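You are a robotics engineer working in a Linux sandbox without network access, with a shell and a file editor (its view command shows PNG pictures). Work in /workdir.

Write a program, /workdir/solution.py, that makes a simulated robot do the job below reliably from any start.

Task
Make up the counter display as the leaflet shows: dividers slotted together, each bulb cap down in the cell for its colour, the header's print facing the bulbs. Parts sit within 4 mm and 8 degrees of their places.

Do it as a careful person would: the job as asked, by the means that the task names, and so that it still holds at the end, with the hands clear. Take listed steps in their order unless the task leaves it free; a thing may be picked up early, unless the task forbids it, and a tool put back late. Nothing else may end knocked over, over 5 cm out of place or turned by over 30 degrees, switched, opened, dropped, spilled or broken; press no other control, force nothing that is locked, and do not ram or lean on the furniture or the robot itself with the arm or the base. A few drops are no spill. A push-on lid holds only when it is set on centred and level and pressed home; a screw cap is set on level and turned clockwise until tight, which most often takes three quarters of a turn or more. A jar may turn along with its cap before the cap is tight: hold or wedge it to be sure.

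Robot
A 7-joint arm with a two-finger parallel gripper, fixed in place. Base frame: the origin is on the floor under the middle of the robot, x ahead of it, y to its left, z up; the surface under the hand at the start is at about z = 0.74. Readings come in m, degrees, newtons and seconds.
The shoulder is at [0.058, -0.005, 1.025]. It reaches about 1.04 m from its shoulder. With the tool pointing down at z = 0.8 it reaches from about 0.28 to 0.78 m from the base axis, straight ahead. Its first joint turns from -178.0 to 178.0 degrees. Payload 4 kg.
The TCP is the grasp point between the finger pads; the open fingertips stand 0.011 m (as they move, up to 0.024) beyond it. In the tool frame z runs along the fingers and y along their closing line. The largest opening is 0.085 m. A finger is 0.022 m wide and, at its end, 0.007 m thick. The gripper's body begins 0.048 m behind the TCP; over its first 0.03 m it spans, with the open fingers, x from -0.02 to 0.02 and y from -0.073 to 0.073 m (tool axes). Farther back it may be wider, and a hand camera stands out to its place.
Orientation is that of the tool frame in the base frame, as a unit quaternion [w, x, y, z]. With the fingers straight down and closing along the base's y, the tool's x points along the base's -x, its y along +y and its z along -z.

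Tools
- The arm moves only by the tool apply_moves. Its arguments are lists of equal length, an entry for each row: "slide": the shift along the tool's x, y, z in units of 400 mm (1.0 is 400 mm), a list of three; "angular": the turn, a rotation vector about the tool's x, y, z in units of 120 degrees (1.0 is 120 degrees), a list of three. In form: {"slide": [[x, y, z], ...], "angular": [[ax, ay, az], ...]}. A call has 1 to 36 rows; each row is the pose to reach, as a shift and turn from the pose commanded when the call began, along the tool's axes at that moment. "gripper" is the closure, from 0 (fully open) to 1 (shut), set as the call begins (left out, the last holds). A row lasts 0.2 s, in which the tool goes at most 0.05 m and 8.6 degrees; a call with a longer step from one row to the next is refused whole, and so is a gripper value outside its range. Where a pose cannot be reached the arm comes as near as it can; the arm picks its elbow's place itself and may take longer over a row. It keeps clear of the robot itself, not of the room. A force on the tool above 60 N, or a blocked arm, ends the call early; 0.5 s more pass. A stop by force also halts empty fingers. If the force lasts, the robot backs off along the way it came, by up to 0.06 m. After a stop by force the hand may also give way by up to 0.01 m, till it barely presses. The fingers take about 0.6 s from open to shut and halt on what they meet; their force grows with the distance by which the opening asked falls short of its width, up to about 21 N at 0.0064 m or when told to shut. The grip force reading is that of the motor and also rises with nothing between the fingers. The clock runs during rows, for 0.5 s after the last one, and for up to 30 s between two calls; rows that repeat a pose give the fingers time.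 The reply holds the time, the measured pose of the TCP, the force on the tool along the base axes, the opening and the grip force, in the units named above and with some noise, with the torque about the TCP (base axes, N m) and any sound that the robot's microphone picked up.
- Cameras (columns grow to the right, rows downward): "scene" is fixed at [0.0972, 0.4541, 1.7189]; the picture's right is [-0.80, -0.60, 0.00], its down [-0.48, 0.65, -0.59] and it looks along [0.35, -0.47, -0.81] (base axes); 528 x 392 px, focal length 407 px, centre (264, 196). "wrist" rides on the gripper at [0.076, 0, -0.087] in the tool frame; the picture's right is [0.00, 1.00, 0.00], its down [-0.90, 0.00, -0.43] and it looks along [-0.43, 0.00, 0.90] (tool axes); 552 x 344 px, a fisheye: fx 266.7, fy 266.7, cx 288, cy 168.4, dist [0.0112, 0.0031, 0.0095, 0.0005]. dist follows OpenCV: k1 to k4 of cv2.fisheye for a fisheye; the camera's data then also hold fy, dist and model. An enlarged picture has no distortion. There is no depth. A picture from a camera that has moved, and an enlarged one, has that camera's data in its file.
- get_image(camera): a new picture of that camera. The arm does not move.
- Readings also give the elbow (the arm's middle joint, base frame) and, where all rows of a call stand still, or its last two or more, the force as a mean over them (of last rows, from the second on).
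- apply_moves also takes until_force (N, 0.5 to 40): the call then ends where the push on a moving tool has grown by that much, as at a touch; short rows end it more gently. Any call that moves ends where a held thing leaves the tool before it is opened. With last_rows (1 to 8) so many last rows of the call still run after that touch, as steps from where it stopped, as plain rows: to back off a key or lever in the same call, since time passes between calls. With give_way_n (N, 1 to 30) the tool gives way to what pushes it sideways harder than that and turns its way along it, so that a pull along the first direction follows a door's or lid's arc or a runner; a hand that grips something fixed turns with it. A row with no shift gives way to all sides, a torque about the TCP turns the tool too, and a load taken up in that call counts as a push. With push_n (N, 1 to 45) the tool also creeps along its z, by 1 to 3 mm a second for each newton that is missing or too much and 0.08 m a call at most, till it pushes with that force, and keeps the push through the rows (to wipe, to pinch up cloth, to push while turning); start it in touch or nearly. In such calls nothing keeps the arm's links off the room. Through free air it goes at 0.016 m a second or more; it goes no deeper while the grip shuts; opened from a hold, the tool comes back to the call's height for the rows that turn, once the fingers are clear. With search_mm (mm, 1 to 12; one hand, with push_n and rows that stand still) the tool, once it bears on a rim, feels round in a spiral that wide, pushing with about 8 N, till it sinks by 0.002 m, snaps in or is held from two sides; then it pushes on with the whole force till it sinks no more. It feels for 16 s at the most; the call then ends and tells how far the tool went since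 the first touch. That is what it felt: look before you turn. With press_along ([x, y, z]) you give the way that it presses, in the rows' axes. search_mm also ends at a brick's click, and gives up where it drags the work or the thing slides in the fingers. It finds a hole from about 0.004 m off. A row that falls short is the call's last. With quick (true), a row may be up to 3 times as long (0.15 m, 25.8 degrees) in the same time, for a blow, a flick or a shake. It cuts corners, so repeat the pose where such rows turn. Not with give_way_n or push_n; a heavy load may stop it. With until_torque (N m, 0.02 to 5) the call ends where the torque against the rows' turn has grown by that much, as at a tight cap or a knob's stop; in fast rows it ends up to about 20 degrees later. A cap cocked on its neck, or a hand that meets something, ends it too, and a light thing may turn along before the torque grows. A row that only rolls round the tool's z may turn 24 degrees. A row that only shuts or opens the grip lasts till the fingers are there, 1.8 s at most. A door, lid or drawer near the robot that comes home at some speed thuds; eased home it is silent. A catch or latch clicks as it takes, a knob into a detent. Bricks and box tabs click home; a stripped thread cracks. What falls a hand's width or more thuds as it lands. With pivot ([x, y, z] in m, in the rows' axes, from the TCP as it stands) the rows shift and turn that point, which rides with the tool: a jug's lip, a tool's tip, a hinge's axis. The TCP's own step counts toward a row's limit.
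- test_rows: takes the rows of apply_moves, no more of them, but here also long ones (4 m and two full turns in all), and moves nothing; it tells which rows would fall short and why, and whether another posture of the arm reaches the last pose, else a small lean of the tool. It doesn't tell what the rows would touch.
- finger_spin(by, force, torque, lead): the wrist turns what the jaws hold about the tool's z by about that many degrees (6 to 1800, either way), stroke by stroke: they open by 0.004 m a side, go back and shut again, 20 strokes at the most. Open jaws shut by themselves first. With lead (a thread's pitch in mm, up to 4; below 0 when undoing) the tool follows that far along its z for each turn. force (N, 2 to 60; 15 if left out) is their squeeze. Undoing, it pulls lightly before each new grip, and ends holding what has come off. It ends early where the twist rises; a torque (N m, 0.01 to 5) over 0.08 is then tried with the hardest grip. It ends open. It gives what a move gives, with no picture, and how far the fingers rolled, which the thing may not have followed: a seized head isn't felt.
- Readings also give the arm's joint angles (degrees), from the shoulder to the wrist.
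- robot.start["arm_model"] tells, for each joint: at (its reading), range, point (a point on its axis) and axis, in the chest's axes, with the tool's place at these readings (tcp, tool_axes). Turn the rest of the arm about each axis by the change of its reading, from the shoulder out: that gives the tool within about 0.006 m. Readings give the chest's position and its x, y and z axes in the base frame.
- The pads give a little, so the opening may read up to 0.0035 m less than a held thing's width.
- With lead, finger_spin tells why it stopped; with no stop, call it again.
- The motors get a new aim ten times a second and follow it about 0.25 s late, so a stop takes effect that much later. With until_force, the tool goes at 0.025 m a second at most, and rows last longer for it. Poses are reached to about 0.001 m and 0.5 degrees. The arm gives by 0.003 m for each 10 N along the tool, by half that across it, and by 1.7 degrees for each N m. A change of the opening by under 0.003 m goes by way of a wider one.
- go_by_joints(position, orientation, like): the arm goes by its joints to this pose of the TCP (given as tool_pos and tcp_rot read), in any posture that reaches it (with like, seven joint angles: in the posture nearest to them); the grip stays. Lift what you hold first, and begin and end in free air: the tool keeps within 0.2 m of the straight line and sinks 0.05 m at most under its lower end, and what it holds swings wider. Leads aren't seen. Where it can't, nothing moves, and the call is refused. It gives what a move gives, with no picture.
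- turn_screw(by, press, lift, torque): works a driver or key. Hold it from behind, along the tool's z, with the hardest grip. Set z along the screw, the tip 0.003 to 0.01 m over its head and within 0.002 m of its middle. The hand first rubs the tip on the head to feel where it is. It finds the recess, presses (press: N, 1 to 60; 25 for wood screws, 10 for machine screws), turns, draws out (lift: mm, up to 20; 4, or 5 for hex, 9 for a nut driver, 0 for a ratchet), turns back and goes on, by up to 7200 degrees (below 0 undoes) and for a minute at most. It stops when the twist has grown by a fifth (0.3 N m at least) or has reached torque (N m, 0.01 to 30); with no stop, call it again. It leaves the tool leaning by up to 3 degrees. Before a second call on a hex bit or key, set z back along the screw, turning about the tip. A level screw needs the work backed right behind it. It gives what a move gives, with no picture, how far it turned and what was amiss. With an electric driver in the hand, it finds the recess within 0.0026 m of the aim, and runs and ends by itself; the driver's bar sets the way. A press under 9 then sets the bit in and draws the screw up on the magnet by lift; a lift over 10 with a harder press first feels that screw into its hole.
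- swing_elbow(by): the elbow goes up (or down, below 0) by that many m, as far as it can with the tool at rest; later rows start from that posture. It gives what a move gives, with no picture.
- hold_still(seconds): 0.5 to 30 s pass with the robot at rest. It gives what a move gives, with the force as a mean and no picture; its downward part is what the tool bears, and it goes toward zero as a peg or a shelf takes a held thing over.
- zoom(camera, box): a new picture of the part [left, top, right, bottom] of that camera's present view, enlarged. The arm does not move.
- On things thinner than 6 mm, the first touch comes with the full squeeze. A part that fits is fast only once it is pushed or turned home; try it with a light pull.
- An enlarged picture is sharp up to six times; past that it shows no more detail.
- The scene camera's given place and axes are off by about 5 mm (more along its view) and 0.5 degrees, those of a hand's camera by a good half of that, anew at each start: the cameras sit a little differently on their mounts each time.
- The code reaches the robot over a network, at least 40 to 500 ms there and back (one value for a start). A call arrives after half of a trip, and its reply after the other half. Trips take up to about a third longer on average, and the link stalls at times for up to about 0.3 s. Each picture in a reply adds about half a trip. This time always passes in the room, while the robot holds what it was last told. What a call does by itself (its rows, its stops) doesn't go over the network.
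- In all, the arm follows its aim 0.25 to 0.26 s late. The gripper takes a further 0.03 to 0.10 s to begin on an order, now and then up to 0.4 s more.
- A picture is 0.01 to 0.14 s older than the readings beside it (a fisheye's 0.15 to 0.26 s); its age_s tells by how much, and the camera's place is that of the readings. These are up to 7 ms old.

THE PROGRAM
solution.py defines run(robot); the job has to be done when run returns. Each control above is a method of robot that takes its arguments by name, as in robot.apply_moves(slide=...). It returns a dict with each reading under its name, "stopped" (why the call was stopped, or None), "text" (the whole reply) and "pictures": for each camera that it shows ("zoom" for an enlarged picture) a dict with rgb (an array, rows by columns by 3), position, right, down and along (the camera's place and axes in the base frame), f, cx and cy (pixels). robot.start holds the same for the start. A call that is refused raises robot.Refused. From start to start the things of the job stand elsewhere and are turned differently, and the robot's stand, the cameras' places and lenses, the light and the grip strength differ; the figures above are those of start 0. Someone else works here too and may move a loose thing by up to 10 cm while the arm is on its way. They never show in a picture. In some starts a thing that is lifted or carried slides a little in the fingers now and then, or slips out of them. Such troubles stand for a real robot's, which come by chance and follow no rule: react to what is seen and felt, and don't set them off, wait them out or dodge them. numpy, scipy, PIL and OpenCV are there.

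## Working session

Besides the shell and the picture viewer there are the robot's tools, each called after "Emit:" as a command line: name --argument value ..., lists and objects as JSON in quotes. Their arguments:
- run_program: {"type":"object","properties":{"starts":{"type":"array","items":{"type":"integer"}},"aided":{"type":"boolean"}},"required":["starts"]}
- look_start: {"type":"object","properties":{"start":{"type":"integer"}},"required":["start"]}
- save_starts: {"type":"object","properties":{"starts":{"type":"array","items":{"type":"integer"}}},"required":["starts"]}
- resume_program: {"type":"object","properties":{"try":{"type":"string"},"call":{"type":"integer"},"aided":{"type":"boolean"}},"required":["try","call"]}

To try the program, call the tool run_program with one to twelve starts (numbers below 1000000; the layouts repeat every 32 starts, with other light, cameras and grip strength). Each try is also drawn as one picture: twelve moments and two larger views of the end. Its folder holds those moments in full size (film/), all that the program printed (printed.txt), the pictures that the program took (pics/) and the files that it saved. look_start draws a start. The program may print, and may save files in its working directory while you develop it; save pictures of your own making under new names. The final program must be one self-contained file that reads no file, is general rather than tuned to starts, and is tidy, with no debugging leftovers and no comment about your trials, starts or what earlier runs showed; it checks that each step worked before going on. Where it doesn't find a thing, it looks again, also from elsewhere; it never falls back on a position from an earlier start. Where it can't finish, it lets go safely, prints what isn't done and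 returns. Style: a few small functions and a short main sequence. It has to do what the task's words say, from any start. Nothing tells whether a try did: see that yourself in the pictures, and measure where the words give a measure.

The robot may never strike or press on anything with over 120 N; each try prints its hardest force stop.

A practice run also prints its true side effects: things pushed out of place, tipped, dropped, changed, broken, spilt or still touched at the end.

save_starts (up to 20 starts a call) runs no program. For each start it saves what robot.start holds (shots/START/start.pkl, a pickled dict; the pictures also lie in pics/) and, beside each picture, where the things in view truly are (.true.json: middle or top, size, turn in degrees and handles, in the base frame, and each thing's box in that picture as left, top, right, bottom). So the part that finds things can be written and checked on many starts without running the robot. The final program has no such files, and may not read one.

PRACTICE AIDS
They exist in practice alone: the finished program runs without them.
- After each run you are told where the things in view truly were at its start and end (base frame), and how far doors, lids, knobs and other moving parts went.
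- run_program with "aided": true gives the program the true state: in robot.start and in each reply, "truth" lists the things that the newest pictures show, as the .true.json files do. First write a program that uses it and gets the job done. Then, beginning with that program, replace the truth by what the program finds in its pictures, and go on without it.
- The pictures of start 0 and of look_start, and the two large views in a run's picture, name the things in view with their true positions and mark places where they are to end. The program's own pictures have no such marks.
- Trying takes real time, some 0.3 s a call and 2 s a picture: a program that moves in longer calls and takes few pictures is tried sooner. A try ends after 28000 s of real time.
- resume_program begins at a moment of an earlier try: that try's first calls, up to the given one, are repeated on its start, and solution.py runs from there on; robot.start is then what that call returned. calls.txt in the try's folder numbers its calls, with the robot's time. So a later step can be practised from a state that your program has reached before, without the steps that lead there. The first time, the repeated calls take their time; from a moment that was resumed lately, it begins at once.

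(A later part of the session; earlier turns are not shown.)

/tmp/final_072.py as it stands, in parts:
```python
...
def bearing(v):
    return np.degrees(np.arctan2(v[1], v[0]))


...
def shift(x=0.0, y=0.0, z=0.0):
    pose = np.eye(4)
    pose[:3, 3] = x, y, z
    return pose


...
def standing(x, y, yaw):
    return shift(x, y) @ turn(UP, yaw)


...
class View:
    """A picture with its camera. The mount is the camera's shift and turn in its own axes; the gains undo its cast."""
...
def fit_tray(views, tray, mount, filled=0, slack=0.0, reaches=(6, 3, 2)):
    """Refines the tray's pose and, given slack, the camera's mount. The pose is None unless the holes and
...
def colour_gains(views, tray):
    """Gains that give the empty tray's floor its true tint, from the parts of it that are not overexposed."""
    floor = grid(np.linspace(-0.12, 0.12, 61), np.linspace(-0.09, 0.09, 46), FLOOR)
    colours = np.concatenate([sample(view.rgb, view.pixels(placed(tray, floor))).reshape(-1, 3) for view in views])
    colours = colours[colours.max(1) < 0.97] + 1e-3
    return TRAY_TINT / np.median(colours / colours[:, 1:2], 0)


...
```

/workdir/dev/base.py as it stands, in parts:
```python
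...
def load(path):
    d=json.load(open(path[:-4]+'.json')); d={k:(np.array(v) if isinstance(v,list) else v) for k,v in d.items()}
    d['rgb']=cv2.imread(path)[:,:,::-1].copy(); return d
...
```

View /workdir/runs/072_start1058/film.png

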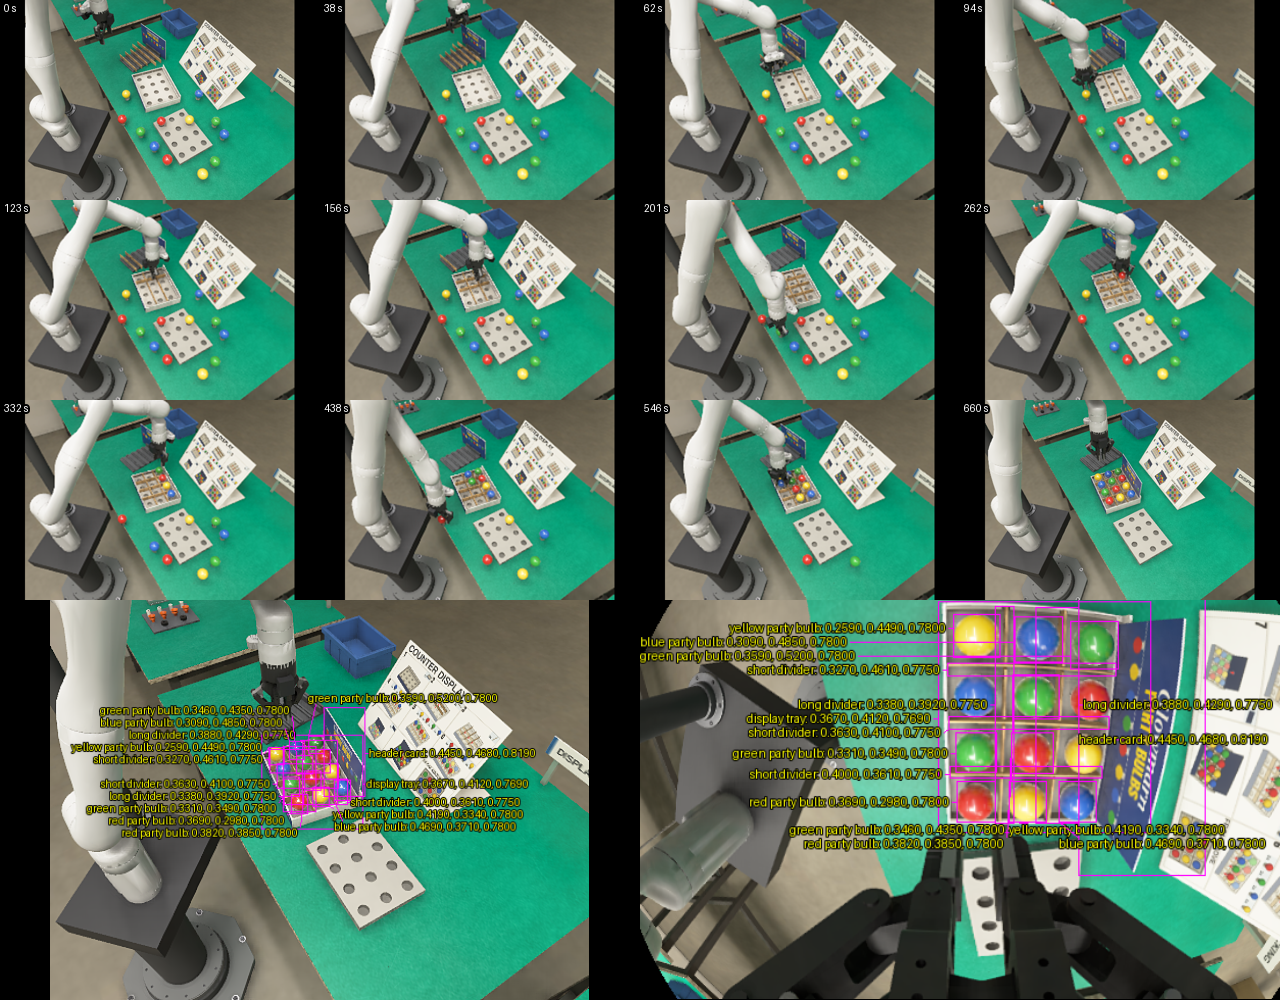

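```bash
cd /workdir; ls runs/072_start1058/pics | head -6; ls runs/072_start1058/pics | wc -l; cat > dev/t_traymove.py <<'E'
import sys,glob,json,numpy as np,cv2
sys.path.insert(0,'/workdir')
import importlib.util
sp=importlib.util.spec_from_file_location('s','/tmp/final_072.py'); S=importlib.util.module_from_spec(sp); sp.loader.exec_module(S)
d=sys.argv[1]; x,y,a=map(float,sys.argv[2:5])
tray0=S.standing(x,y,a)@S.shift(y=-0.0035); tray=tray0
for f in sorted(glob.glob(d+'/pics/*wrist*.png')):
    p=json.load(open(f[:-4]+'.json')); p['rgb']=cv2.imread(f)[...,::-1]
    for k in ('position','right','down','along'): p[k]=np.array(p[k])
    v=S.View(p)
    if np.linalg.norm((v.origin-tray[:3,3])[:2])>0.2: continue
    t,_=S.fit_tray([v],tray,np.zeros(6),0 if int(f.split('/')[-1][:3])<45 else 12,reaches=(9,4,2))
    if t is not None:
        tray=t; r=S.inv(tray0)@t
        print(f.split('/')[-1],(r[:2,3]*1000).round(0),round(S.bearing(r[:,0]),1))
E
python dev/t_traymove.py runs/072_start1058 0.367 0.421 -56 2>&1 | paste - - - | head -40
```

```text
000_scene.json
000_scene.png
000_wrist.json
000_wrist.png
002_wrist.json
002_wrist.png
176
002_wrist.png [-2. -1.] 0.3	015_wrist.png [ 0. -1.] 0.2	116_wrist.png [ 7. -0.] 0.6
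158_wrist.png [7. 3.] 1.1	160_wrist.png [ 3. -3.] 0.9	163_wrist.png [ 1. -3.] 1.0
184_wrist.png [7. 1.] 1.5	195_wrist.png [6. 3.] 1.2	283_wrist.png [ 7. -3.] 2.2
330_wrist.png [ 5. -6.] 1.2	345_wrist.png [ 7. -4.] 2.2	351_wrist.png [ 7. -4.] 2.2
363_wrist.png [ 6. -4.] 2.3		
```

```bash
cd /workdir; cat > dev/t_traymove.py <<'E'
import sys,glob,json,numpy as np,cv2
import importlib.util
sp=importlib.util.spec_from_file_location('s','/tmp/final_072.py'); S=importlib.util.module_from_spec(sp); sp.loader.exec_module(S)
d=sys.argv[1]; x,y,a=map(float,sys.argv[2:5])
tray0=S.standing(x,y,a)@S.shift(y=-0.0035); tray=tray0
fs=sorted(glob.glob(d+'/pics/*wrist*.png'))
def view(f,*k):
    p=json.load(open(f[:-4]+'.json')); p['rgb']=cv2.imread(f)[...,::-1]
    for q in ('position','right','down','along'): p[q]=np.array(p[q])
    return S.View(p,*k)
vs=[view(f) for f in fs[2:6]]
tray,mount=S.fit_tray(vs,tray,np.zeros(6),slack=1.0,reaches=(9,4,2,2)); tray0=tray; g=S.colour_gains(vs,tray)
for f in fs[1:]:
    v=view(f,mount,g)
    if np.linalg.norm((v.origin-tray[:3,3])[:2])>0.25: continue
    for filled in (0,4,8,12):
        t,_=S.fit_tray([v],tray,mount,filled,reaches=(9,4,2))
        if t is not None:
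            tray=t; r=S.inv(tray0)@t
            print(f.split('/')[-1][:3],(r[:2,3]*1000).round(0),round(S.bearing(r[:,0]),1)); break
E
python dev/t_traymove.py runs/072_start1058 0.367 0.421 -56 2>&1 | paste - - - - | head -40; sed -n 1,125p runs/072_start1058/calls.txt | awk '{printf "%s:%s%s ", $1,$2,($4=="get_image"?"i":"")}'
```

```text
002 [-0. -0.] -0.0	005 [0. 0.] -0.0	007 [-0. -0.] -0.0	010 [ 0. -0.] 0.1
012 [-0.  0.] 0.0	015 [0. 0.] 0.0	029 [ 1. -0.] 0.0	037 [-1.  1.] -0.0
050 [0. 1.] 0.0	058 [-1. -1.] -0.1	071 [0. 0.] 0.0	079 [-0. -0.] 0.1
091 [0. 0.] 0.1	098 [-0. -1.] 0.1	109 [ 0. -1.] 0.1	116 [ 1. -2.] 0.2
126 [-0.  0.] -0.1	140 [ 4. -1.] 0.7	142 [ 5. -4.] 0.8	145 [ 5. -4.] 0.8
150 [ 5. -2.] 0.6	158 [ 5. -2.] 0.7	160 [ 4. -2.] 0.7	163 [ 3. -2.] 0.7
168 [ 5. -2.] 0.9	174 [ 5. -2.] 0.7	184 [ 5. -3.] 0.9	190 [ 5. -2.] 1.1
192 [ 4. -2.] 0.9	195 [ 5. -1.] 0.9	205 [ 7. -4.] 1.2	208 [ 7. -3.] 1.3
218 [ 8. -6.] 1.8	228 [ 8. -6.] 1.8	235 [ 8. -5.] 1.8	245 [ 8. -6.] 1.8
252 [ 8. -6.] 1.7	262 [ 8. -6.] 1.8	267 [ 7. -6.] 1.8	277 [ 8. -6.] 1.8
283 [ 8. -6.] 1.9	285 [ 7. -6.] 1.8	295 [ 7. -5.] 1.9	304 [ 6. -5.] 1.8
313 [ 7. -5.] 1.8	321 [ 7. -6.] 1.8	330 [ 7. -6.] 1.9	336 [ 7. -6.] 1.8
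345 [ 7. -6.] 1.8	351 [ 7. -6.] 1.8	354 [ 7. -5.] 1.8	363 [ 8. -6.] 1.8
1:4.1 2:4.2i 3:8.2 4:8.3i 5:12.2 6:12.3i 7:16.7 8:16.8i 9:20.9 10:21.0i 11:31.0 12:31.1i 13:35.1 14:35.2i 15:38.0 16:38.1i 17:41.2 18:41.3i 19:43.8 20:45.0 21:47.0 22:50.9 23:51.0i 24:53.6 25:56.3 26:57.3 27:58.9 28:61.8 29:61.9i 30:65.3 31:65.4i 32:71.3 33:73.9 34:74.0i 35:76.5 36:77.5 37:79.5 38:83.4 39:83.5i 40:86.2 41:88.8 42:89.8 43:91.4 44:94.2 45:94.3i 46:97.9 47:98.0i 48:102.8 49:106.0 50:106.1i 51:108.8 52:109.8 53:111.8 54:116.1 55:116.2i 56:118.6 57:119.6 58:122.8 59:123.8 60:125.4 61:128.2 62:128.3i 63:131.9 64:132.0i 65:136.2 66:136.2i 67:139.0 68:140.0 69:142.0 70:147.4 71:147.5i 72:149.9 73:153.2 74:154.2 75:155.8 76:158.7 77:158.8i 78:162.4 79:162.5i 80:166.6 81:166.7i 82:169.4 83:170.4 84:172.4 85:177.7 86:177.8i 87:180.2 88:183.4 89:184.5 90:186.1 91:188.9 92:189.0i 93:191.9 94:192.0i 95:195.6 96:195.7i 97:198.9 98:200.6 99:202.3 100:206.6 101:206.7i 102:210.3 103:211.3 104:212.2 105:214.1 106:215.9 107:217.7 108:235.1 109:236.1 110:237.1 111:238.7 112:240.3 113:240.4i 114:244.3 115:244.4i 116:247.7 117:247.8i 118:251.0 119:252.5 120:254.3 121:257.9 122:258.0i 123:261.6 124:263.6 125:265.4 
```

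```bash
cd /workdir; paste <(ls runs/072_start1058/pics/*wrist*.png | sed -e 's/.*\///' -e 's/_wrist.png//' | tail -n +2) <(grep get_image runs/072_start1058/calls.txt | awk '{print $1,$2}') | awk '$1>=110 && $1<=230' | paste - - - -; awk '{d=$2-p; p=$2; if (d>9) print "long call",$1,d}' runs/072_start1058/calls.txt; md5sum solution.py /tmp/final_072.py runs/072_start1058/solution.py
```

```text
116	92 189.0	118	94 192.0	120	96 195.7	126	101 206.7
140	113 240.4	142	115 244.4	145	117 247.8	150	122 258.0
158	129 270.5	160	131 274.0	163	133 277.1	168	138 287.7
174	143 296.6	176	145 299.7	178	147 303.5	184	152 313.6
190	158 324.0	192	160 326.5	195	162 331.7	205	172 347.3
208	174 351.6	218	184 367.2	221	186 372.2	223	188 375.7
228	193 386.5			
long call 11 10
long call 108 17.4
8f1ab0e620e61a5ac6f6baeffed7b5d7  solution.py
8f1ab0e620e61a5ac6f6baeffed7b5d7  /tmp/final_072.py
8f1ab0e620e61a5ac6f6baeffed7b5d7  runs/072_start1058/solution.py
```

View /workdir/runs/072_start1056/film.png

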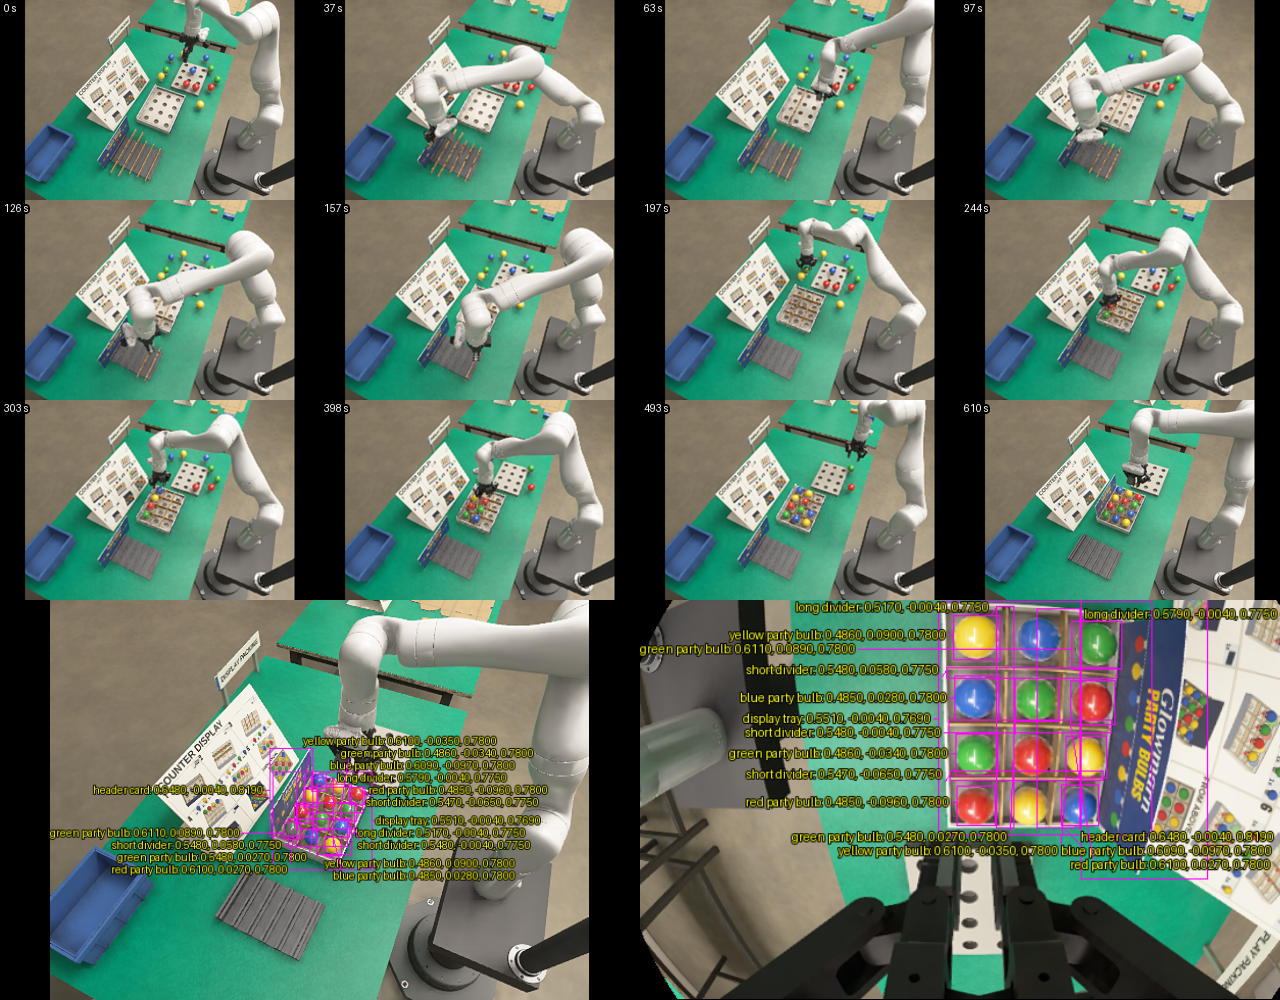

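View /workdir/runs/072_start1048/film.png

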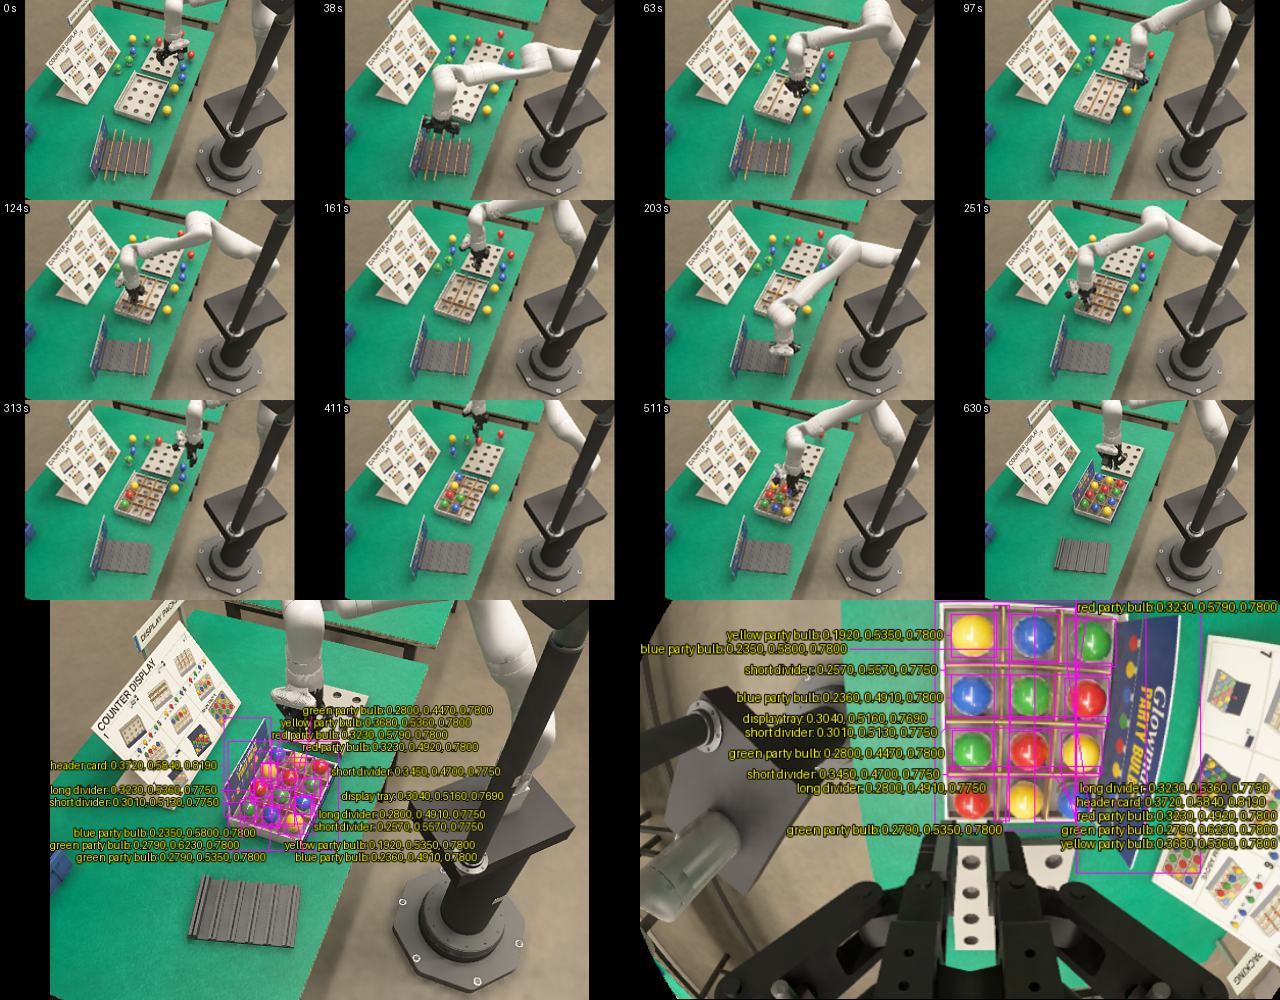

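Emit:
run_program --starts '[1060,1061,1062,1063,1064,1065,1066,1067,1068,1069,1070,1071]'

```text
start 1060: the program ran to its end; ended at 589 s after 327 calls; force stops 0; side effects: none; picture: runs/073_start1060/film.png
truly, at the start (base frame, m): display tray middle [0.335, 0.365, 0.769], turned -36.0 degrees; long divider middle [0.136, 0.588, 0.761], turned -57.0 degrees; long divider middle [0.171, 0.61, 0.761], turned -57.0 degrees; short divider middle [0.03, 0.52, 0.761], turned -57.0 degrees; short divider middle [0.065, 0.543, 0.761], turned -57.0 degrees; short divider middle [0.1, 0.565, 0.761], turned -57.0 degrees; header card middle [0.205, 0.632, 0.823], turned -57.0 degrees; yellow party bulb middle [0.443, 0.495, 0.776], turned 157.0 degrees; blue party bulb middle [0.352, 0.114, 0.776], turned -96.0 degrees; green party bulb middle [0.83, 0.253, 0.776], turned 73.0 degrees; red party bulb middle [0.677, 0.363, 0.776], turned -154.0 degrees; blue party bulb middle [0.573, 0.457, 0.776], turned 129.0 degrees; green party bulb middle [0.455, 0.081, 0.776], turned -55.0 degrees; red party bulb middle [0.662, -0.068, 0.776], turned -72.0 degrees; yellow party bulb middle [0.549, 0.197, 0.78], turned -46.0 degrees; green party bulb middle [0.551, -0.049, 0.776], turned -47.0 degrees
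truly, at the end (base frame, m): display tray middle [0.336, 0.367, 0.769], turned -37.0 degrees; long divider middle [0.353, 0.388, 0.775], turned -37.0 degrees; long divider middle [0.315, 0.339, 0.775], turned -37.0 degrees; short divider middle [0.384, 0.327, 0.775], turned -128.0 degrees; short divider middle [0.334, 0.364, 0.775], turned -127.0 degrees; short divider middle [0.284, 0.401, 0.775], turned -127.0 degrees; header card middle [0.395, 0.443, 0.819], turned -37.0 degrees; yellow party bulb middle [0.396, 0.395, 0.78], turned 151.0 degrees; blue party bulb middle [0.445, 0.358, 0.78], turned -73.0 degrees; green party bulb middle [0.322, 0.296, 0.78], turned 127.0 degrees; red party bulb middle [0.359, 0.345, 0.78], turned -131.0 degrees; blue party bulb middle [0.258, 0.419, 0.78], turned 138.0 degrees; green party bulb middle [0.295, 0.469, 0.78], turned 14.0 degrees; red party bulb middle [0.371, 0.259, 0.78], turned -33.0 degrees; yellow party bulb middle [0.222, 0.37, 0.78], turned -22.0 degrees; green party bulb middle [0.308, 0.382, 0.78], turned 22.0 degrees

start 1061: the program ran to its end; ended at 624 s after 328 calls; force stops 0; side effects: none; picture: runs/073_start1061/film.png
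truly, at the start (base frame, m): display tray middle [0.461, 0.092, 0.769], turned -91.0 degrees; long divider middle [0.537, 0.397, 0.761], turned -87.0 degrees; long divider middle [0.579, 0.399, 0.761], turned -87.0 degrees; short divider middle [0.412, 0.39, 0.761], turned -87.0 degrees; short divider middle [0.454, 0.393, 0.761], turned -87.0 degrees; short divider middle [0.496, 0.395, 0.761], turned -87.0 degrees; header card middle [0.619, 0.401, 0.823], turned -87.0 degrees; yellow party bulb middle [0.745, -0.208, 0.776], turned 79.0 degrees; blue party bulb middle [0.324, -0.352, 0.776], turned 151.0 degrees; green party bulb middle [0.321, -0.251, 0.776], turned -60.0 degrees; red party bulb middle [0.642, 0.128, 0.776], turned 84.0 degrees; blue party bulb middle [0.475, -0.235, 0.78], turned -91.0 degrees; green party bulb middle [0.71, -0.313, 0.776], turned 20.0 degrees; red party bulb middle [0.371, -0.095, 0.776], turned 28.0 degrees; yellow party bulb middle [0.664, 0.0, 0.776], turned 142.0 degrees; green party bulb middle [0.627, -0.245, 0.776], turned 137.0 degrees
truly, at the end (base frame, m): display tray middle [0.462, 0.092, 0.769], turned -91.0 degrees; long divider middle [0.49, 0.091, 0.775], turned -91.0 degrees; long divider middle [0.427, 0.093, 0.775], turned -91.0 degrees; short divider middle [0.458, 0.03, 0.775], turned 179.0 degrees; short divider middle [0.459, 0.092, 0.775], turned 178.0 degrees; short divider middle [0.459, 0.154, 0.775], turned 178.0 degrees; header card middle [0.559, 0.09, 0.819], turned -91.0 degrees; yellow party bulb middle [0.398, 0.186, 0.78], turned 94.0 degrees; blue party bulb middle [0.397, 0.124, 0.78], turned -135.0 degrees; green party bulb middle [0.522, 0.185, 0.78], turned 30.0 degrees; red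 party bulb middle [0.459, 0.062, 0.78], turned 83.0 degrees; blue party bulb middle [0.46, 0.185, 0.78], turned -77.0 degrees; green party bulb middle [0.397, 0.061, 0.78], turned 49.0 degrees; red party bulb middle [0.395, 0.0, 0.78], turned 43.0 degrees; yellow party bulb middle [0.52, 0.061, 0.78], turned 156.0 degrees; green party bulb middle [0.459, 0.123, 0.78], turned -178.0 degrees

start 1062: the program ran to its end; ended at 651 s after 339 calls; force stops 0; side effects: none; picture: runs/073_start1062/film.png
truly, at the start (base frame, m): display tray middle [0.271, 0.482, 0.769], turned -47.0 degrees; long divider middle [0.081, 0.699, 0.761], turned -54.0 degrees; long divider middle [0.115, 0.724, 0.761], turned -54.0 degrees; short divider middle [-0.021, 0.625, 0.761], turned -54.0 degrees; short divider middle [0.013, 0.65, 0.761], turned -54.0 degrees; short divider middle [0.047, 0.674, 0.761], turned -54.0 degrees; header card middle [0.147, 0.747, 0.823], turned -54.0 degrees; yellow party bulb middle [0.226, 0.271, 0.776], turned -68.0 degrees; blue party bulb middle [0.466, 0.124, 0.776], turned 138.0 degrees; green party bulb middle [0.527, 0.05, 0.776], turned -175.0 degrees; red party bulb middle [0.546, 0.282, 0.78], turned 177.0 degrees; blue party bulb middle [0.481, 0.54, 0.776], turned -33.0 degrees; green party bulb middle [0.553, 0.46, 0.776], turned -106.0 degrees; red party bulb middle [0.415, 0.328, 0.78], turned -45.0 degrees; yellow party bulb middle [0.711, 0.39, 0.776], turned -151.0 degrees; green party bulb middle [0.359, 0.176, 0.776], turned -90.0 degrees
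truly, at the end (base frame, m): display tray middle [0.272, 0.479, 0.769], turned -47.0 degrees; long divider middle [0.293, 0.498, 0.775], turned -47.0 degrees; long divider middle [0.247, 0.456, 0.775], turned -47.0 degrees; short divider middle [0.312, 0.431, 0.775], turned -137.0 degrees; short divider middle [0.27, 0.477, 0.775], turned -137.0 degrees; short divider middle [0.228, 0.523, 0.775], turned -136.0 degrees; header card middle [0.342, 0.546, 0.819], turned -47.0 degrees; yellow party bulb middle [0.332, 0.409, 0.78], turned -55.0 degrees; blue party bulb middle [0.206, 0.545, 0.78], turned -164.0 degrees; green party bulb middle [0.245, 0.412, 0.78], turned -102.0 degrees; red party bulb middle [0.29, 0.454, 0.78], turned -140.0 degrees; blue party bulb middle [0.378, 0.452, 0.78], turned -20.0 degrees; green party bulb middle [0.251, 0.588, 0.78], turned -64.0 degrees; red party bulb middle [0.294, 0.542, 0.78], turned -17.0 degrees; yellow party bulb middle [0.161, 0.503, 0.78], turned -108.0 degrees; green party bulb middle [0.248, 0.5, 0.78], turned -47.0 degrees

start 1063: the program ran to its end; ended at 634 s after 322 calls; force stops 0; side effects: none; picture: runs/073_start1063/film.png
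truly, at the start (base frame, m): display tray middle [0.425, -0.065, 0.769], turned -89.0 degrees; long divider middle [0.525, 0.227, 0.761], turned -80.0 degrees; long divider middle [0.567, 0.234, 0.761], turned -80.0 degrees; short divider middle [0.401, 0.205, 0.761], turned -80.0 degrees; short divider middle [0.443, 0.213, 0.761], turned -80.0 degrees; short divider middle [0.484, 0.22, 0.761], turned -80.0 degrees; header card middle [0.606, 0.241, 0.823], turned -80.0 degrees; yellow party bulb middle [0.548, -0.519, 0.776], turned -36.0 degrees; blue party bulb middle [0.55, -0.403, 0.776], turned 61.0 degrees; green party bulb middle [0.617, -0.22, 0.776], turned -157.0 degrees; red party bulb middle [0.573, 0.016, 0.776], turned -111.0 degrees; blue party bulb middle [0.275, -0.359, 0.776], turned -64.0 degrees; green party bulb middle [0.441, -0.44, 0.78], turned -90.0 degrees; red party bulb middle [0.264, -0.224, 0.776], turned 136.0 degrees; yellow party bulb middle [0.44, -0.316, 0.78], turned -90.0 degrees; green party bulb middle [0.248, -0.134, 0.776], turned 45.0 degrees
truly, at the end (base frame, m): display tray middle [0.425, -0.063, 0.769], turned -89.0 degrees; long divider middle [0.452, -0.061, 0.775], turned -89.0 degrees; long divider middle [0.39, -0.063, 0.775], turned -89.0 degrees; short divider middle [0.423, -0.124, 0.775], turned -179.0 degrees; short divider middle [0.422, -0.062, 0.775], turned -179.0 degrees; short divider middle [0.42, 0.0, 0.775], turned -179.0 degrees; header card middle [0.521, -0.06, 0.819], turned -89.0 degrees; yellow party bulb middle [0.357, 0.029, 0.78], turned 25.0 degrees; blue party bulb middle [0.358, -0.033, 0.78], turned 122.0 degrees; green party bulb middle [0.421, -0.031, 0.78], turned -141.0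 degrees; red party bulb middle [0.483, -0.03, 0.78], turned -124.0 degrees; blue party bulb middle [0.419, 0.031, 0.78], turned 12.0 degrees; green party bulb middle [0.359, -0.094, 0.78], turned -43.0 degrees; red party bulb middle [0.422, -0.093, 0.78], turned 167.0 degrees; yellow party bulb middle [0.484, -0.093, 0.78], turned -74.0 degrees; green party bulb middle [0.482, 0.031, 0.78], turned 76.0 degrees

start 1064: the program ran to its end; ended at 665 s after 320 calls; force stops 0; side effects: none; picture: runs/073_start1064/film.png
truly, at the start (base frame, m): display tray middle [0.546, 0.126, 0.769], turned -85.0 degrees; long divider middle [0.51, 0.446, 0.761], turned -107.0 degrees; long divider middle [0.55, 0.434, 0.761], turned -107.0 degrees; short divider middle [0.389, 0.484, 0.761], turned -107.0 degrees; short divider middle [0.429, 0.471, 0.761], turned -107.0 degrees; short divider middle [0.469, 0.459, 0.761], turned -107.0 degrees; header card middle [0.587, 0.422, 0.823], turned -107.0 degrees; yellow party bulb middle [0.693, -0.361, 0.776], turned -152.0 degrees; blue party bulb middle [0.345, -0.284, 0.776], turned 8.0 degrees; green party bulb middle [0.775, -0.226, 0.776], turned 68.0 degrees; red party bulb middle [0.658, -0.063, 0.776], turned -10.0 degrees; blue party bulb middle [0.509, -0.413, 0.776], turned 179.0 degrees; green party bulb middle [0.374, -0.163, 0.776], turned 10.0 degrees; red party bulb middle [0.525, -0.112, 0.78], turned -90.0 degrees; yellow party bulb middle [0.378, -0.082, 0.776], turned -39.0 degrees; green party bulb middle [0.686, -0.156, 0.776], turned 32.0 degrees
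truly, at the end (base frame, m): display tray middle [0.548, 0.125, 0.769], turned -85.0 degrees; long divider middle [0.575, 0.126, 0.775], turned -85.0 degrees; long divider middle [0.513, 0.121, 0.775], turned -85.0 degrees; short divider middle [0.55, 0.062, 0.775], turned -175.0 degrees; short divider middle [0.544, 0.124, 0.775], turned -175.0 degrees; short divider middle [0.539, 0.186, 0.775], turned -175.0 degrees; header card middle [0.644, 0.134, 0.819], turned -85.0 degrees; yellow party bulb middle [0.475, 0.212, 0.78], turned -102.0 degrees; blue party bulb middle [0.615, 0.038, 0.78], turned 58.0 degrees; green party bulb middle [0.485, 0.088, 0.78], turned 103.0 degrees; red party bulb middle [0.547, 0.094, 0.78], turned 11.0 degrees; blue party bulb middle [0.48, 0.15, 0.78], turned -115.0 degrees; green party bulb middle [0.598, 0.223, 0.78], turned 61.0 degrees; red party bulb middle [0.491, 0.027, 0.78], turned -70.0 degrees; yellow party bulb middle [0.553, 0.032, 0.78], turned -18.0 degrees; green party bulb middle [0.541, 0.155, 0.78], turned 67.0 degrees

start 1065: the program ran to its end; ended at 759 s after 344 calls; force stops 0; side effects: none; picture: runs/073_start1065/film.png
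truly, at the start (base frame, m): display tray middle [0.381, 0.355, 0.769], turned -42.0 degrees; long divider middle [0.229, 0.643, 0.761], turned -46.0 degrees; long divider middle [0.259, 0.672, 0.761], turned -46.0 degrees; short divider middle [0.139, 0.555, 0.761], turned -46.0 degrees; short divider middle [0.169, 0.584, 0.761], turned -46.0 degrees; short divider middle [0.199, 0.613, 0.761], turned -46.0 degrees; header card middle [0.287, 0.7, 0.823], turned -46.0 degrees; yellow party bulb middle [0.651, 0.358, 0.776], turned -81.0 degrees; blue party bulb middle [0.555, -0.021, 0.776], turned -137.0 degrees; green party bulb middle [0.629, -0.099, 0.776], turned 12.0 degrees; red party bulb middle [0.671, -0.033, 0.776], turned 61.0 degrees; blue party bulb middle [0.609, 0.134, 0.78], turned -45.0 degrees; green party bulb middle [0.708, 0.192, 0.776], turned 122.0 degrees; red party bulb middle [0.357, 0.155, 0.776], turned -168.0 degrees; yellow party bulb middle [0.498, 0.496, 0.776], turned 98.0 degrees; green party bulb middle [0.736, 0.042, 0.776], turned 179.0 degrees
truly, at the end (base frame, m): display tray middle [0.382, 0.357, 0.769], turned -42.0 degrees; long divider middle [0.4, 0.377, 0.775], turned -42.0 degrees; long divider middle [0.359, 0.331, 0.775], turned -42.0 degrees; short divider middle [0.426, 0.312, 0.775], turned -132.0 degrees; short divider middle [0.38, 0.354, 0.775], turned -131.0 degrees; short divider middle [0.334, 0.396, 0.775], turned -132.0 degrees; header card middle [0.446, 0.429, 0.819], turned -42.0 degrees; yellow party bulb middle [0.448, 0.292, 0.78], turned -64.0 degrees; blue party bulb middle [0.49, 0.336, 0.78], turned -119.0 degrees; green party bulb middle [0.352, 0.463, 0.78], turned 90.0 degrees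; red party bulb middle [0.407, 0.246, 0.78], turned 109.0 degrees; blue party bulb middle [0.311, 0.417, 0.78], turned 33.0 degrees; green party bulb middle [0.357, 0.375, 0.78], turned 154.0 degrees; red party bulb middle [0.398, 0.421, 0.78], turned -150.0 degrees; yellow party bulb middle [0.445, 0.379, 0.78], turned 85.0 degrees; green party bulb middle [0.36, 0.287, 0.78], turned -148.0 degrees

start 1066: the program ran to its end; ended at 759 s after 358 calls; force stops 0; side effects: none; picture: runs/073_start1066/film.png
truly, at the start (base frame, m): display tray middle [0.257, 0.378, 0.769], turned -135.0 degrees; long divider middle [0.184, 0.661, 0.761], turned -39.0 degrees; long divider middle [0.211, 0.694, 0.761], turned -39.0 degrees; short divider middle [0.104, 0.564, 0.761], turned -39.0 degrees; short divider middle [0.131, 0.597, 0.761], turned -39.0 degrees; short divider middle [0.157, 0.629, 0.761], turned -39.0 degrees; header card middle [0.236, 0.724, 0.823], turned -39.0 degrees; yellow party bulb middle [0.542, 0.048, 0.776], turned 82.0 degrees; blue party bulb middle [0.779, 0.214, 0.776], turned -52.0 degrees; green party bulb middle [0.432, 0.069, 0.776], turned -150.0 degrees; red party bulb middle [0.493, 0.415, 0.776], turned -72.0 degrees; blue party bulb middle [0.709, 0.0, 0.776], turned -18.0 degrees; green party bulb middle [0.595, -0.056, 0.776], turned 67.0 degrees; red party bulb middle [0.381, 0.264, 0.776], turned 49.0 degrees; yellow party bulb middle [0.581, 0.37, 0.776], turned 176.0 degrees; green party bulb middle [0.674, 0.311, 0.776], turned 141.0 degrees
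truly, at the end (base frame, m): display tray middle [0.258, 0.381, 0.769], turned -136.0 degrees; long divider middle [0.277, 0.361, 0.775], turned -136.0 degrees; long divider middle [0.234, 0.405, 0.775], turned -136.0 degrees; short divider middle [0.211, 0.34, 0.775], turned -45.0 degrees; short divider middle [0.255, 0.383, 0.775], turned -46.0 degrees; short divider middle [0.3, 0.426, 0.775], turned -46.0 degrees; header card middle [0.325, 0.312, 0.819], turned -136.0 degrees; yellow party bulb middle [0.278, 0.493, 0.78], turned 156.0 degrees; blue party bulb middle [0.322, 0.449, 0.78], turned -5.0 degrees; green party bulb middle [0.189, 0.406, 0.78], turned -76.0 degrees; red party bulb middle [0.145, 0.363, 0.78], turned -43.0 degrees; blue party bulb middle [0.234, 0.45, 0.78], turned 57.0 degrees; green party bulb middle [0.366, 0.404, 0.78], turned 114.0 degrees; red party bulb middle [0.321, 0.361, 0.78], turned 79.0 degrees; yellow party bulb middle [0.276, 0.317, 0.78], turned -153.0 degrees; green party bulb middle [0.278, 0.404, 0.78], turned -174.0 degrees

start 1067: the program ran to its end; ended at 743 s after 317 calls; force stops 0; side effects: none; picture: runs/073_start1067/film.png
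truly, at the start (base frame, m): display tray middle [0.497, -0.011, 0.769], turned -91.0 degrees; long divider middle [0.475, 0.305, 0.761], turned -91.0 degrees; long divider middle [0.517, 0.304, 0.761], turned -91.0 degrees; short divider middle [0.349, 0.307, 0.761], turned -91.0 degrees; short divider middle [0.391, 0.307, 0.761], turned -91.0 degrees; short divider middle [0.433, 0.306, 0.761], turned -91.0 degrees; header card middle [0.557, 0.304, 0.823], turned -91.0 degrees; yellow party bulb middle [0.678, -0.091, 0.776], turned 7.0 degrees; blue party bulb middle [0.659, -0.478, 0.776], turned -133.0 degrees; green party bulb middle [0.336, -0.322, 0.776], turned 159.0 degrees; red party bulb middle [0.688, -0.188, 0.776], turned 160.0 degrees; blue party bulb middle [0.259, -0.043, 0.776], turned -128.0 degrees; green party bulb middle [0.331, -0.14, 0.776], turned -59.0 degrees; red party bulb middle [0.681, 0.076, 0.776], turned 25.0 degrees; yellow party bulb middle [0.387, -0.484, 0.776], turned -114.0 degrees; green party bulb middle [0.544, -0.503, 0.776], turned 74.0 degrees
truly, at the end (base frame, m): display tray middle [0.497, -0.013, 0.769], turned -91.0 degrees; long divider middle [0.525, -0.013, 0.775], turned -91.0 degrees; long divider middle [0.463, -0.012, 0.775], turned -91.0 degrees; short divider middle [0.492, -0.075, 0.775], turned 179.0 degrees; short divider middle [0.494, -0.012, 0.775], turned 179.0 degrees; short divider middle [0.495, 0.05, 0.775], turned 179.0 degrees; header card middle [0.594, -0.014, 0.819], turned -91.0 degrees; yellow party bulb middle [0.555, -0.044, 0.78], turned 51.0 degrees; blue party bulb middle [0.433, 0.02, 0.78], turned -104.0 degrees; green party bulb middle [0.495, 0.019, 0.78], turned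 -128.0 degrees; red party bulb middle [0.429, -0.105, 0.78], turned 173.0 degrees; blue party bulb middle [0.554, -0.107, 0.78], turned -129.0 degrees; green party bulb middle [0.558, 0.079, 0.78], turned -31.0 degrees; red party bulb middle [0.493, -0.044, 0.78], turned 23.0 degrees; yellow party bulb middle [0.435, 0.082, 0.78], turned -41.0 degrees; green party bulb middle [0.432, -0.043, 0.78], turned 148.0 degrees

start 1068: the program ran to its end; ended at 617 s after 329 calls; force stops 0; side effects: none; picture: runs/073_start1068/film.png
truly, at the start (base frame, m): display tray middle [0.381, 0.393, 0.769], turned -29.0 degrees; long divider middle [0.198, 0.669, 0.761], turned -66.0 degrees; long divider middle [0.236, 0.686, 0.761], turned -66.0 degrees; short divider middle [0.082, 0.618, 0.761], turned -66.0 degrees; short divider middle [0.121, 0.635, 0.761], turned -66.0 degrees; short divider middle [0.159, 0.652, 0.761], turned -66.0 degrees; header card middle [0.273, 0.702, 0.823], turned -66.0 degrees; yellow party bulb middle [0.617, 0.468, 0.776], turned 119.0 degrees; blue party bulb middle [0.715, 0.005, 0.776], turned 146.0 degrees; green party bulb middle [0.732, 0.169, 0.78], turned -45.0 degrees; red party bulb middle [0.6, 0.301, 0.78], turned -45.0 degrees; blue party bulb middle [0.818, 0.257, 0.776], turned 42.0 degrees; green party bulb middle [0.616, 0.0, 0.776], turned 102.0 degrees; red party bulb middle [0.497, 0.562, 0.776], turned -3.0 degrees; yellow party bulb middle [0.6, 0.213, 0.78], turned -45.0 degrees; green party bulb middle [0.505, 0.104, 0.776], turned 7.0 degrees
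truly, at the end (base frame, m): display tray middle [0.384, 0.391, 0.769], turned -28.0 degrees; long divider middle [0.396, 0.416, 0.775], turned -28.0 degrees; long divider middle [0.368, 0.361, 0.775], turned -28.0 degrees; short divider middle [0.436, 0.36, 0.775], turned -117.0 degrees; short divider middle [0.382, 0.389, 0.775], turned -117.0 degrees; short divider middle [0.327, 0.418, 0.775], turned -117.0 degrees; header card middle [0.429, 0.477, 0.819], turned -28.0 degrees; yellow party bulb middle [0.439, 0.429, 0.78], turned 137.0 degrees; blue party bulb middle [0.326, 0.348, 0.78], turned -166.0 degrees; green party bulb middle [0.355, 0.403, 0.78], turned 17.0 degrees; red party bulb middle [0.41, 0.374, 0.78], turned -27.0 degrees; blue party bulb middle [0.494, 0.401, 0.78], turned 59.0 degrees; green party bulb middle [0.382, 0.319, 0.78], turned 135.0 degrees; red party bulb middle [0.384, 0.458, 0.78], turned -2.0 degrees; yellow party bulb middle [0.465, 0.346, 0.78], turned -27.0 degrees; green party bulb middle [0.329, 0.487, 0.78], turned 54.0 degrees

start 1069: the program ran to its end; ended at 699 s after 327 calls; force stops 0; side effects: none; picture: runs/073_start1069/film.png
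truly, at the start (base frame, m): display tray middle [0.441, 0.016, 0.769], turned -97.0 degrees; long divider middle [0.451, 0.335, 0.761], turned -114.0 degrees; long divider middle [0.489, 0.318, 0.761], turned -114.0 degrees; short divider middle [0.336, 0.386, 0.761], turned -114.0 degrees; short divider middle [0.374, 0.369, 0.761], turned -114.0 degrees; short divider middle [0.413, 0.352, 0.761], turned -114.0 degrees; header card middle [0.526, 0.302, 0.823], turned -114.0 degrees; yellow party bulb middle [0.505, -0.509, 0.776], turned -61.0 degrees; blue party bulb middle [0.537, -0.336, 0.78], turned -90.0 degrees; green party bulb middle [0.687, -0.386, 0.776], turned 56.0 degrees; red party bulb middle [0.627, -0.282, 0.776], turned 13.0 degrees; blue party bulb middle [0.31, -0.256, 0.776], turned -149.0 degrees; green party bulb middle [0.628, -0.475, 0.776], turned 148.0 degrees; red party bulb middle [0.611, -0.076, 0.776], turned 69.0 degrees; yellow party bulb middle [0.638, -0.153, 0.776], turned -36.0 degrees; green party bulb middle [0.321, -0.356, 0.776], turned 55.0 degrees
truly, at the end (base frame, m): display tray middle [0.443, 0.018, 0.769], turned -97.0 degrees; long divider middle [0.471, 0.015, 0.775], turned -97.0 degrees; long divider middle [0.408, 0.022, 0.775], turned -97.0 degrees; short divider middle [0.432, -0.043, 0.775], turned 174.0 degrees; short divider middle [0.44, 0.019, 0.775], turned 173.0 degrees; short divider middle [0.447, 0.08, 0.775], turned 174.0 degrees; header card middle [0.539, 0.007, 0.819], turned -97.0 degrees; yellow party bulb middle [0.389, 0.118, 0.78], turned -8.0 degrees; blue party bulb middle [0.451, 0.111, 0.78], turned -6.0 degrees; green party bulb middle [0.444, 0.05, 0.78], turned 95.0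 degrees; red party bulb middle [0.367, -0.066, 0.78], turned 37.0 degrees; blue party bulb middle [0.49, -0.081, 0.78], turned -126.0 degrees; green party bulb middle [0.374, -0.004, 0.78], turned -174.0 degrees; red party bulb middle [0.505, 0.042, 0.78], turned 77.0 degrees; yellow party bulb middle [0.428, -0.074, 0.78], turned -28.0 degrees; green party bulb middle [0.512, 0.103, 0.78], turned 108.0 degrees

start 1070: the program ran to its end; ended at 727 s after 349 calls; force stops 0; side effects: none; picture: runs/073_start1070/film.png
truly, at the start (base frame, m): display tray middle [0.382, 0.456, 0.769], turned 45.0 degrees; long divider middle [0.167, 0.706, 0.761], turned -24.0 degrees; long divider middle [0.184, 0.745, 0.761], turned -24.0 degrees; short divider middle [0.116, 0.591, 0.761], turned -24.0 degrees; short divider middle [0.133, 0.63, 0.761], turned -24.0 degrees; short divider middle [0.15, 0.668, 0.761], turned -24.0 degrees; header card middle [0.199, 0.781, 0.823], turned -24.0 degrees; yellow party bulb middle [0.598, 0.312, 0.776], turned 72.0 degrees; blue party bulb middle [0.732, 0.099, 0.776], turned 112.0 degrees; green party bulb middle [0.726, 0.319, 0.776], turned 100.0 degrees; red party bulb middle [0.665, -0.001, 0.776], turned -103.0 degrees; blue party bulb middle [0.573, 0.169, 0.78], turned -45.0 degrees; green party bulb middle [0.495, 0.058, 0.776], turned -51.0 degrees; red party bulb middle [0.158, 0.42, 0.776], turned -32.0 degrees; yellow party bulb middle [0.23, 0.295, 0.776], turned -20.0 degrees; green party bulb middle [0.407, 0.251, 0.776], turned -44.0 degrees
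truly, at the end (base frame, m): display tray middle [0.376, 0.457, 0.769], turned 45.0 degrees; long divider middle [0.357, 0.477, 0.775], turned 45.0 degrees; long divider middle [0.401, 0.433, 0.775], turned -135.0 degrees; short divider middle [0.423, 0.499, 0.775], turned -45.0 degrees; short divider middle [0.379, 0.455, 0.775], turned -45.0 degrees; short divider middle [0.336, 0.411, 0.775], turned -45.0 degrees; header card middle [0.309, 0.526, 0.819], turned 45.0 degrees; yellow party bulb middle [0.444, 0.521, 0.78], turned 103.0 degrees; blue party bulb middle [0.401, 0.389, 0.78], turned 157.0 degrees; green party bulb middle [0.357, 0.432, 0.78], turned 160.0 degrees; red party bulb middle [0.401, 0.477, 0.78], turned -43.0 degrees; blue party bulb middle [0.313, 0.388, 0.78], turned -1.0 degrees; green party bulb middle [0.444, 0.433, 0.78], turned -7.0 degrees; red party bulb middle [0.313, 0.476, 0.78], turned -47.0 degrees; yellow party bulb middle [0.356, 0.521, 0.78], turned -20.0 degrees; green party bulb middle [0.269, 0.433, 0.78], turned -29.0 degrees

start 1071: the program ran to its end; ended at 630 s after 325 calls; force stops 0; side effects: none; picture: runs/073_start1071/film.png
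truly, at the start (base frame, m): display tray middle [0.51, -0.04, 0.769], turned -89.0 degrees; long divider middle [0.485, 0.281, 0.761], turned -111.0 degrees; long divider middle [0.524, 0.266, 0.761], turned -111.0 degrees; short divider middle [0.367, 0.327, 0.761], turned -111.0 degrees; short divider middle [0.406, 0.312, 0.761], turned -111.0 degrees; short divider middle [0.446, 0.296, 0.761], turned -111.0 degrees; header card middle [0.561, 0.252, 0.823], turned -111.0 degrees; yellow party bulb middle [0.757, -0.314, 0.776], turned -57.0 degrees; blue party bulb middle [0.617, -0.232, 0.776], turned -172.0 degrees; green party bulb middle [0.586, -0.563, 0.776], turned -107.0 degrees; red party bulb middle [0.537, -0.262, 0.78], turned -90.0 degrees; blue party bulb middle [0.298, -0.386, 0.776], turned 29.0 degrees; green party bulb middle [0.306, -0.516, 0.776], turned -142.0 degrees; red party bulb middle [0.357, -0.023, 0.776], turned 162.0 degrees; yellow party bulb middle [0.325, -0.256, 0.776], turned 9.0 degrees; green party bulb middle [0.657, -0.419, 0.776], turned 35.0 degrees
truly, at the end (base frame, m): display tray middle [0.509, -0.042, 0.769], turned -88.0 degrees; long divider middle [0.536, -0.041, 0.775], turned -88.0 degrees; long divider middle [0.474, -0.043, 0.775], turned 92.0 degrees; short divider middle [0.506, -0.104, 0.775], turned -178.0 degrees; short divider middle [0.505, -0.042, 0.775], turned -177.0 degrees; short divider middle [0.503, 0.02, 0.775], turned -177.0 degrees; header card middle [0.605, -0.04, 0.819], turned -88.0 degrees; yellow party bulb middle [0.441, 0.049, 0.78], turned -11.0 degrees; blue party bulb middle [0.57, -0.133, 0.78], turned -155.0 degrees; green party bulb middle [0.504, -0.012, 0.78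], turned -75.0 degrees; red party bulb middle [0.506, -0.073, 0.78], turned -43.0 degrees; blue party bulb middle [0.503, 0.051, 0.78], turned 91.0 degrees; green party bulb middle [0.444, -0.076, 0.78], turned -66.0 degrees; red party bulb middle [0.566, -0.01, 0.78], turned 179.0 degrees; yellow party bulb middle [0.568, -0.071, 0.78], turned 55.0 degrees; green party bulb middle [0.564, 0.052, 0.78], turned 67.0 degrees
```

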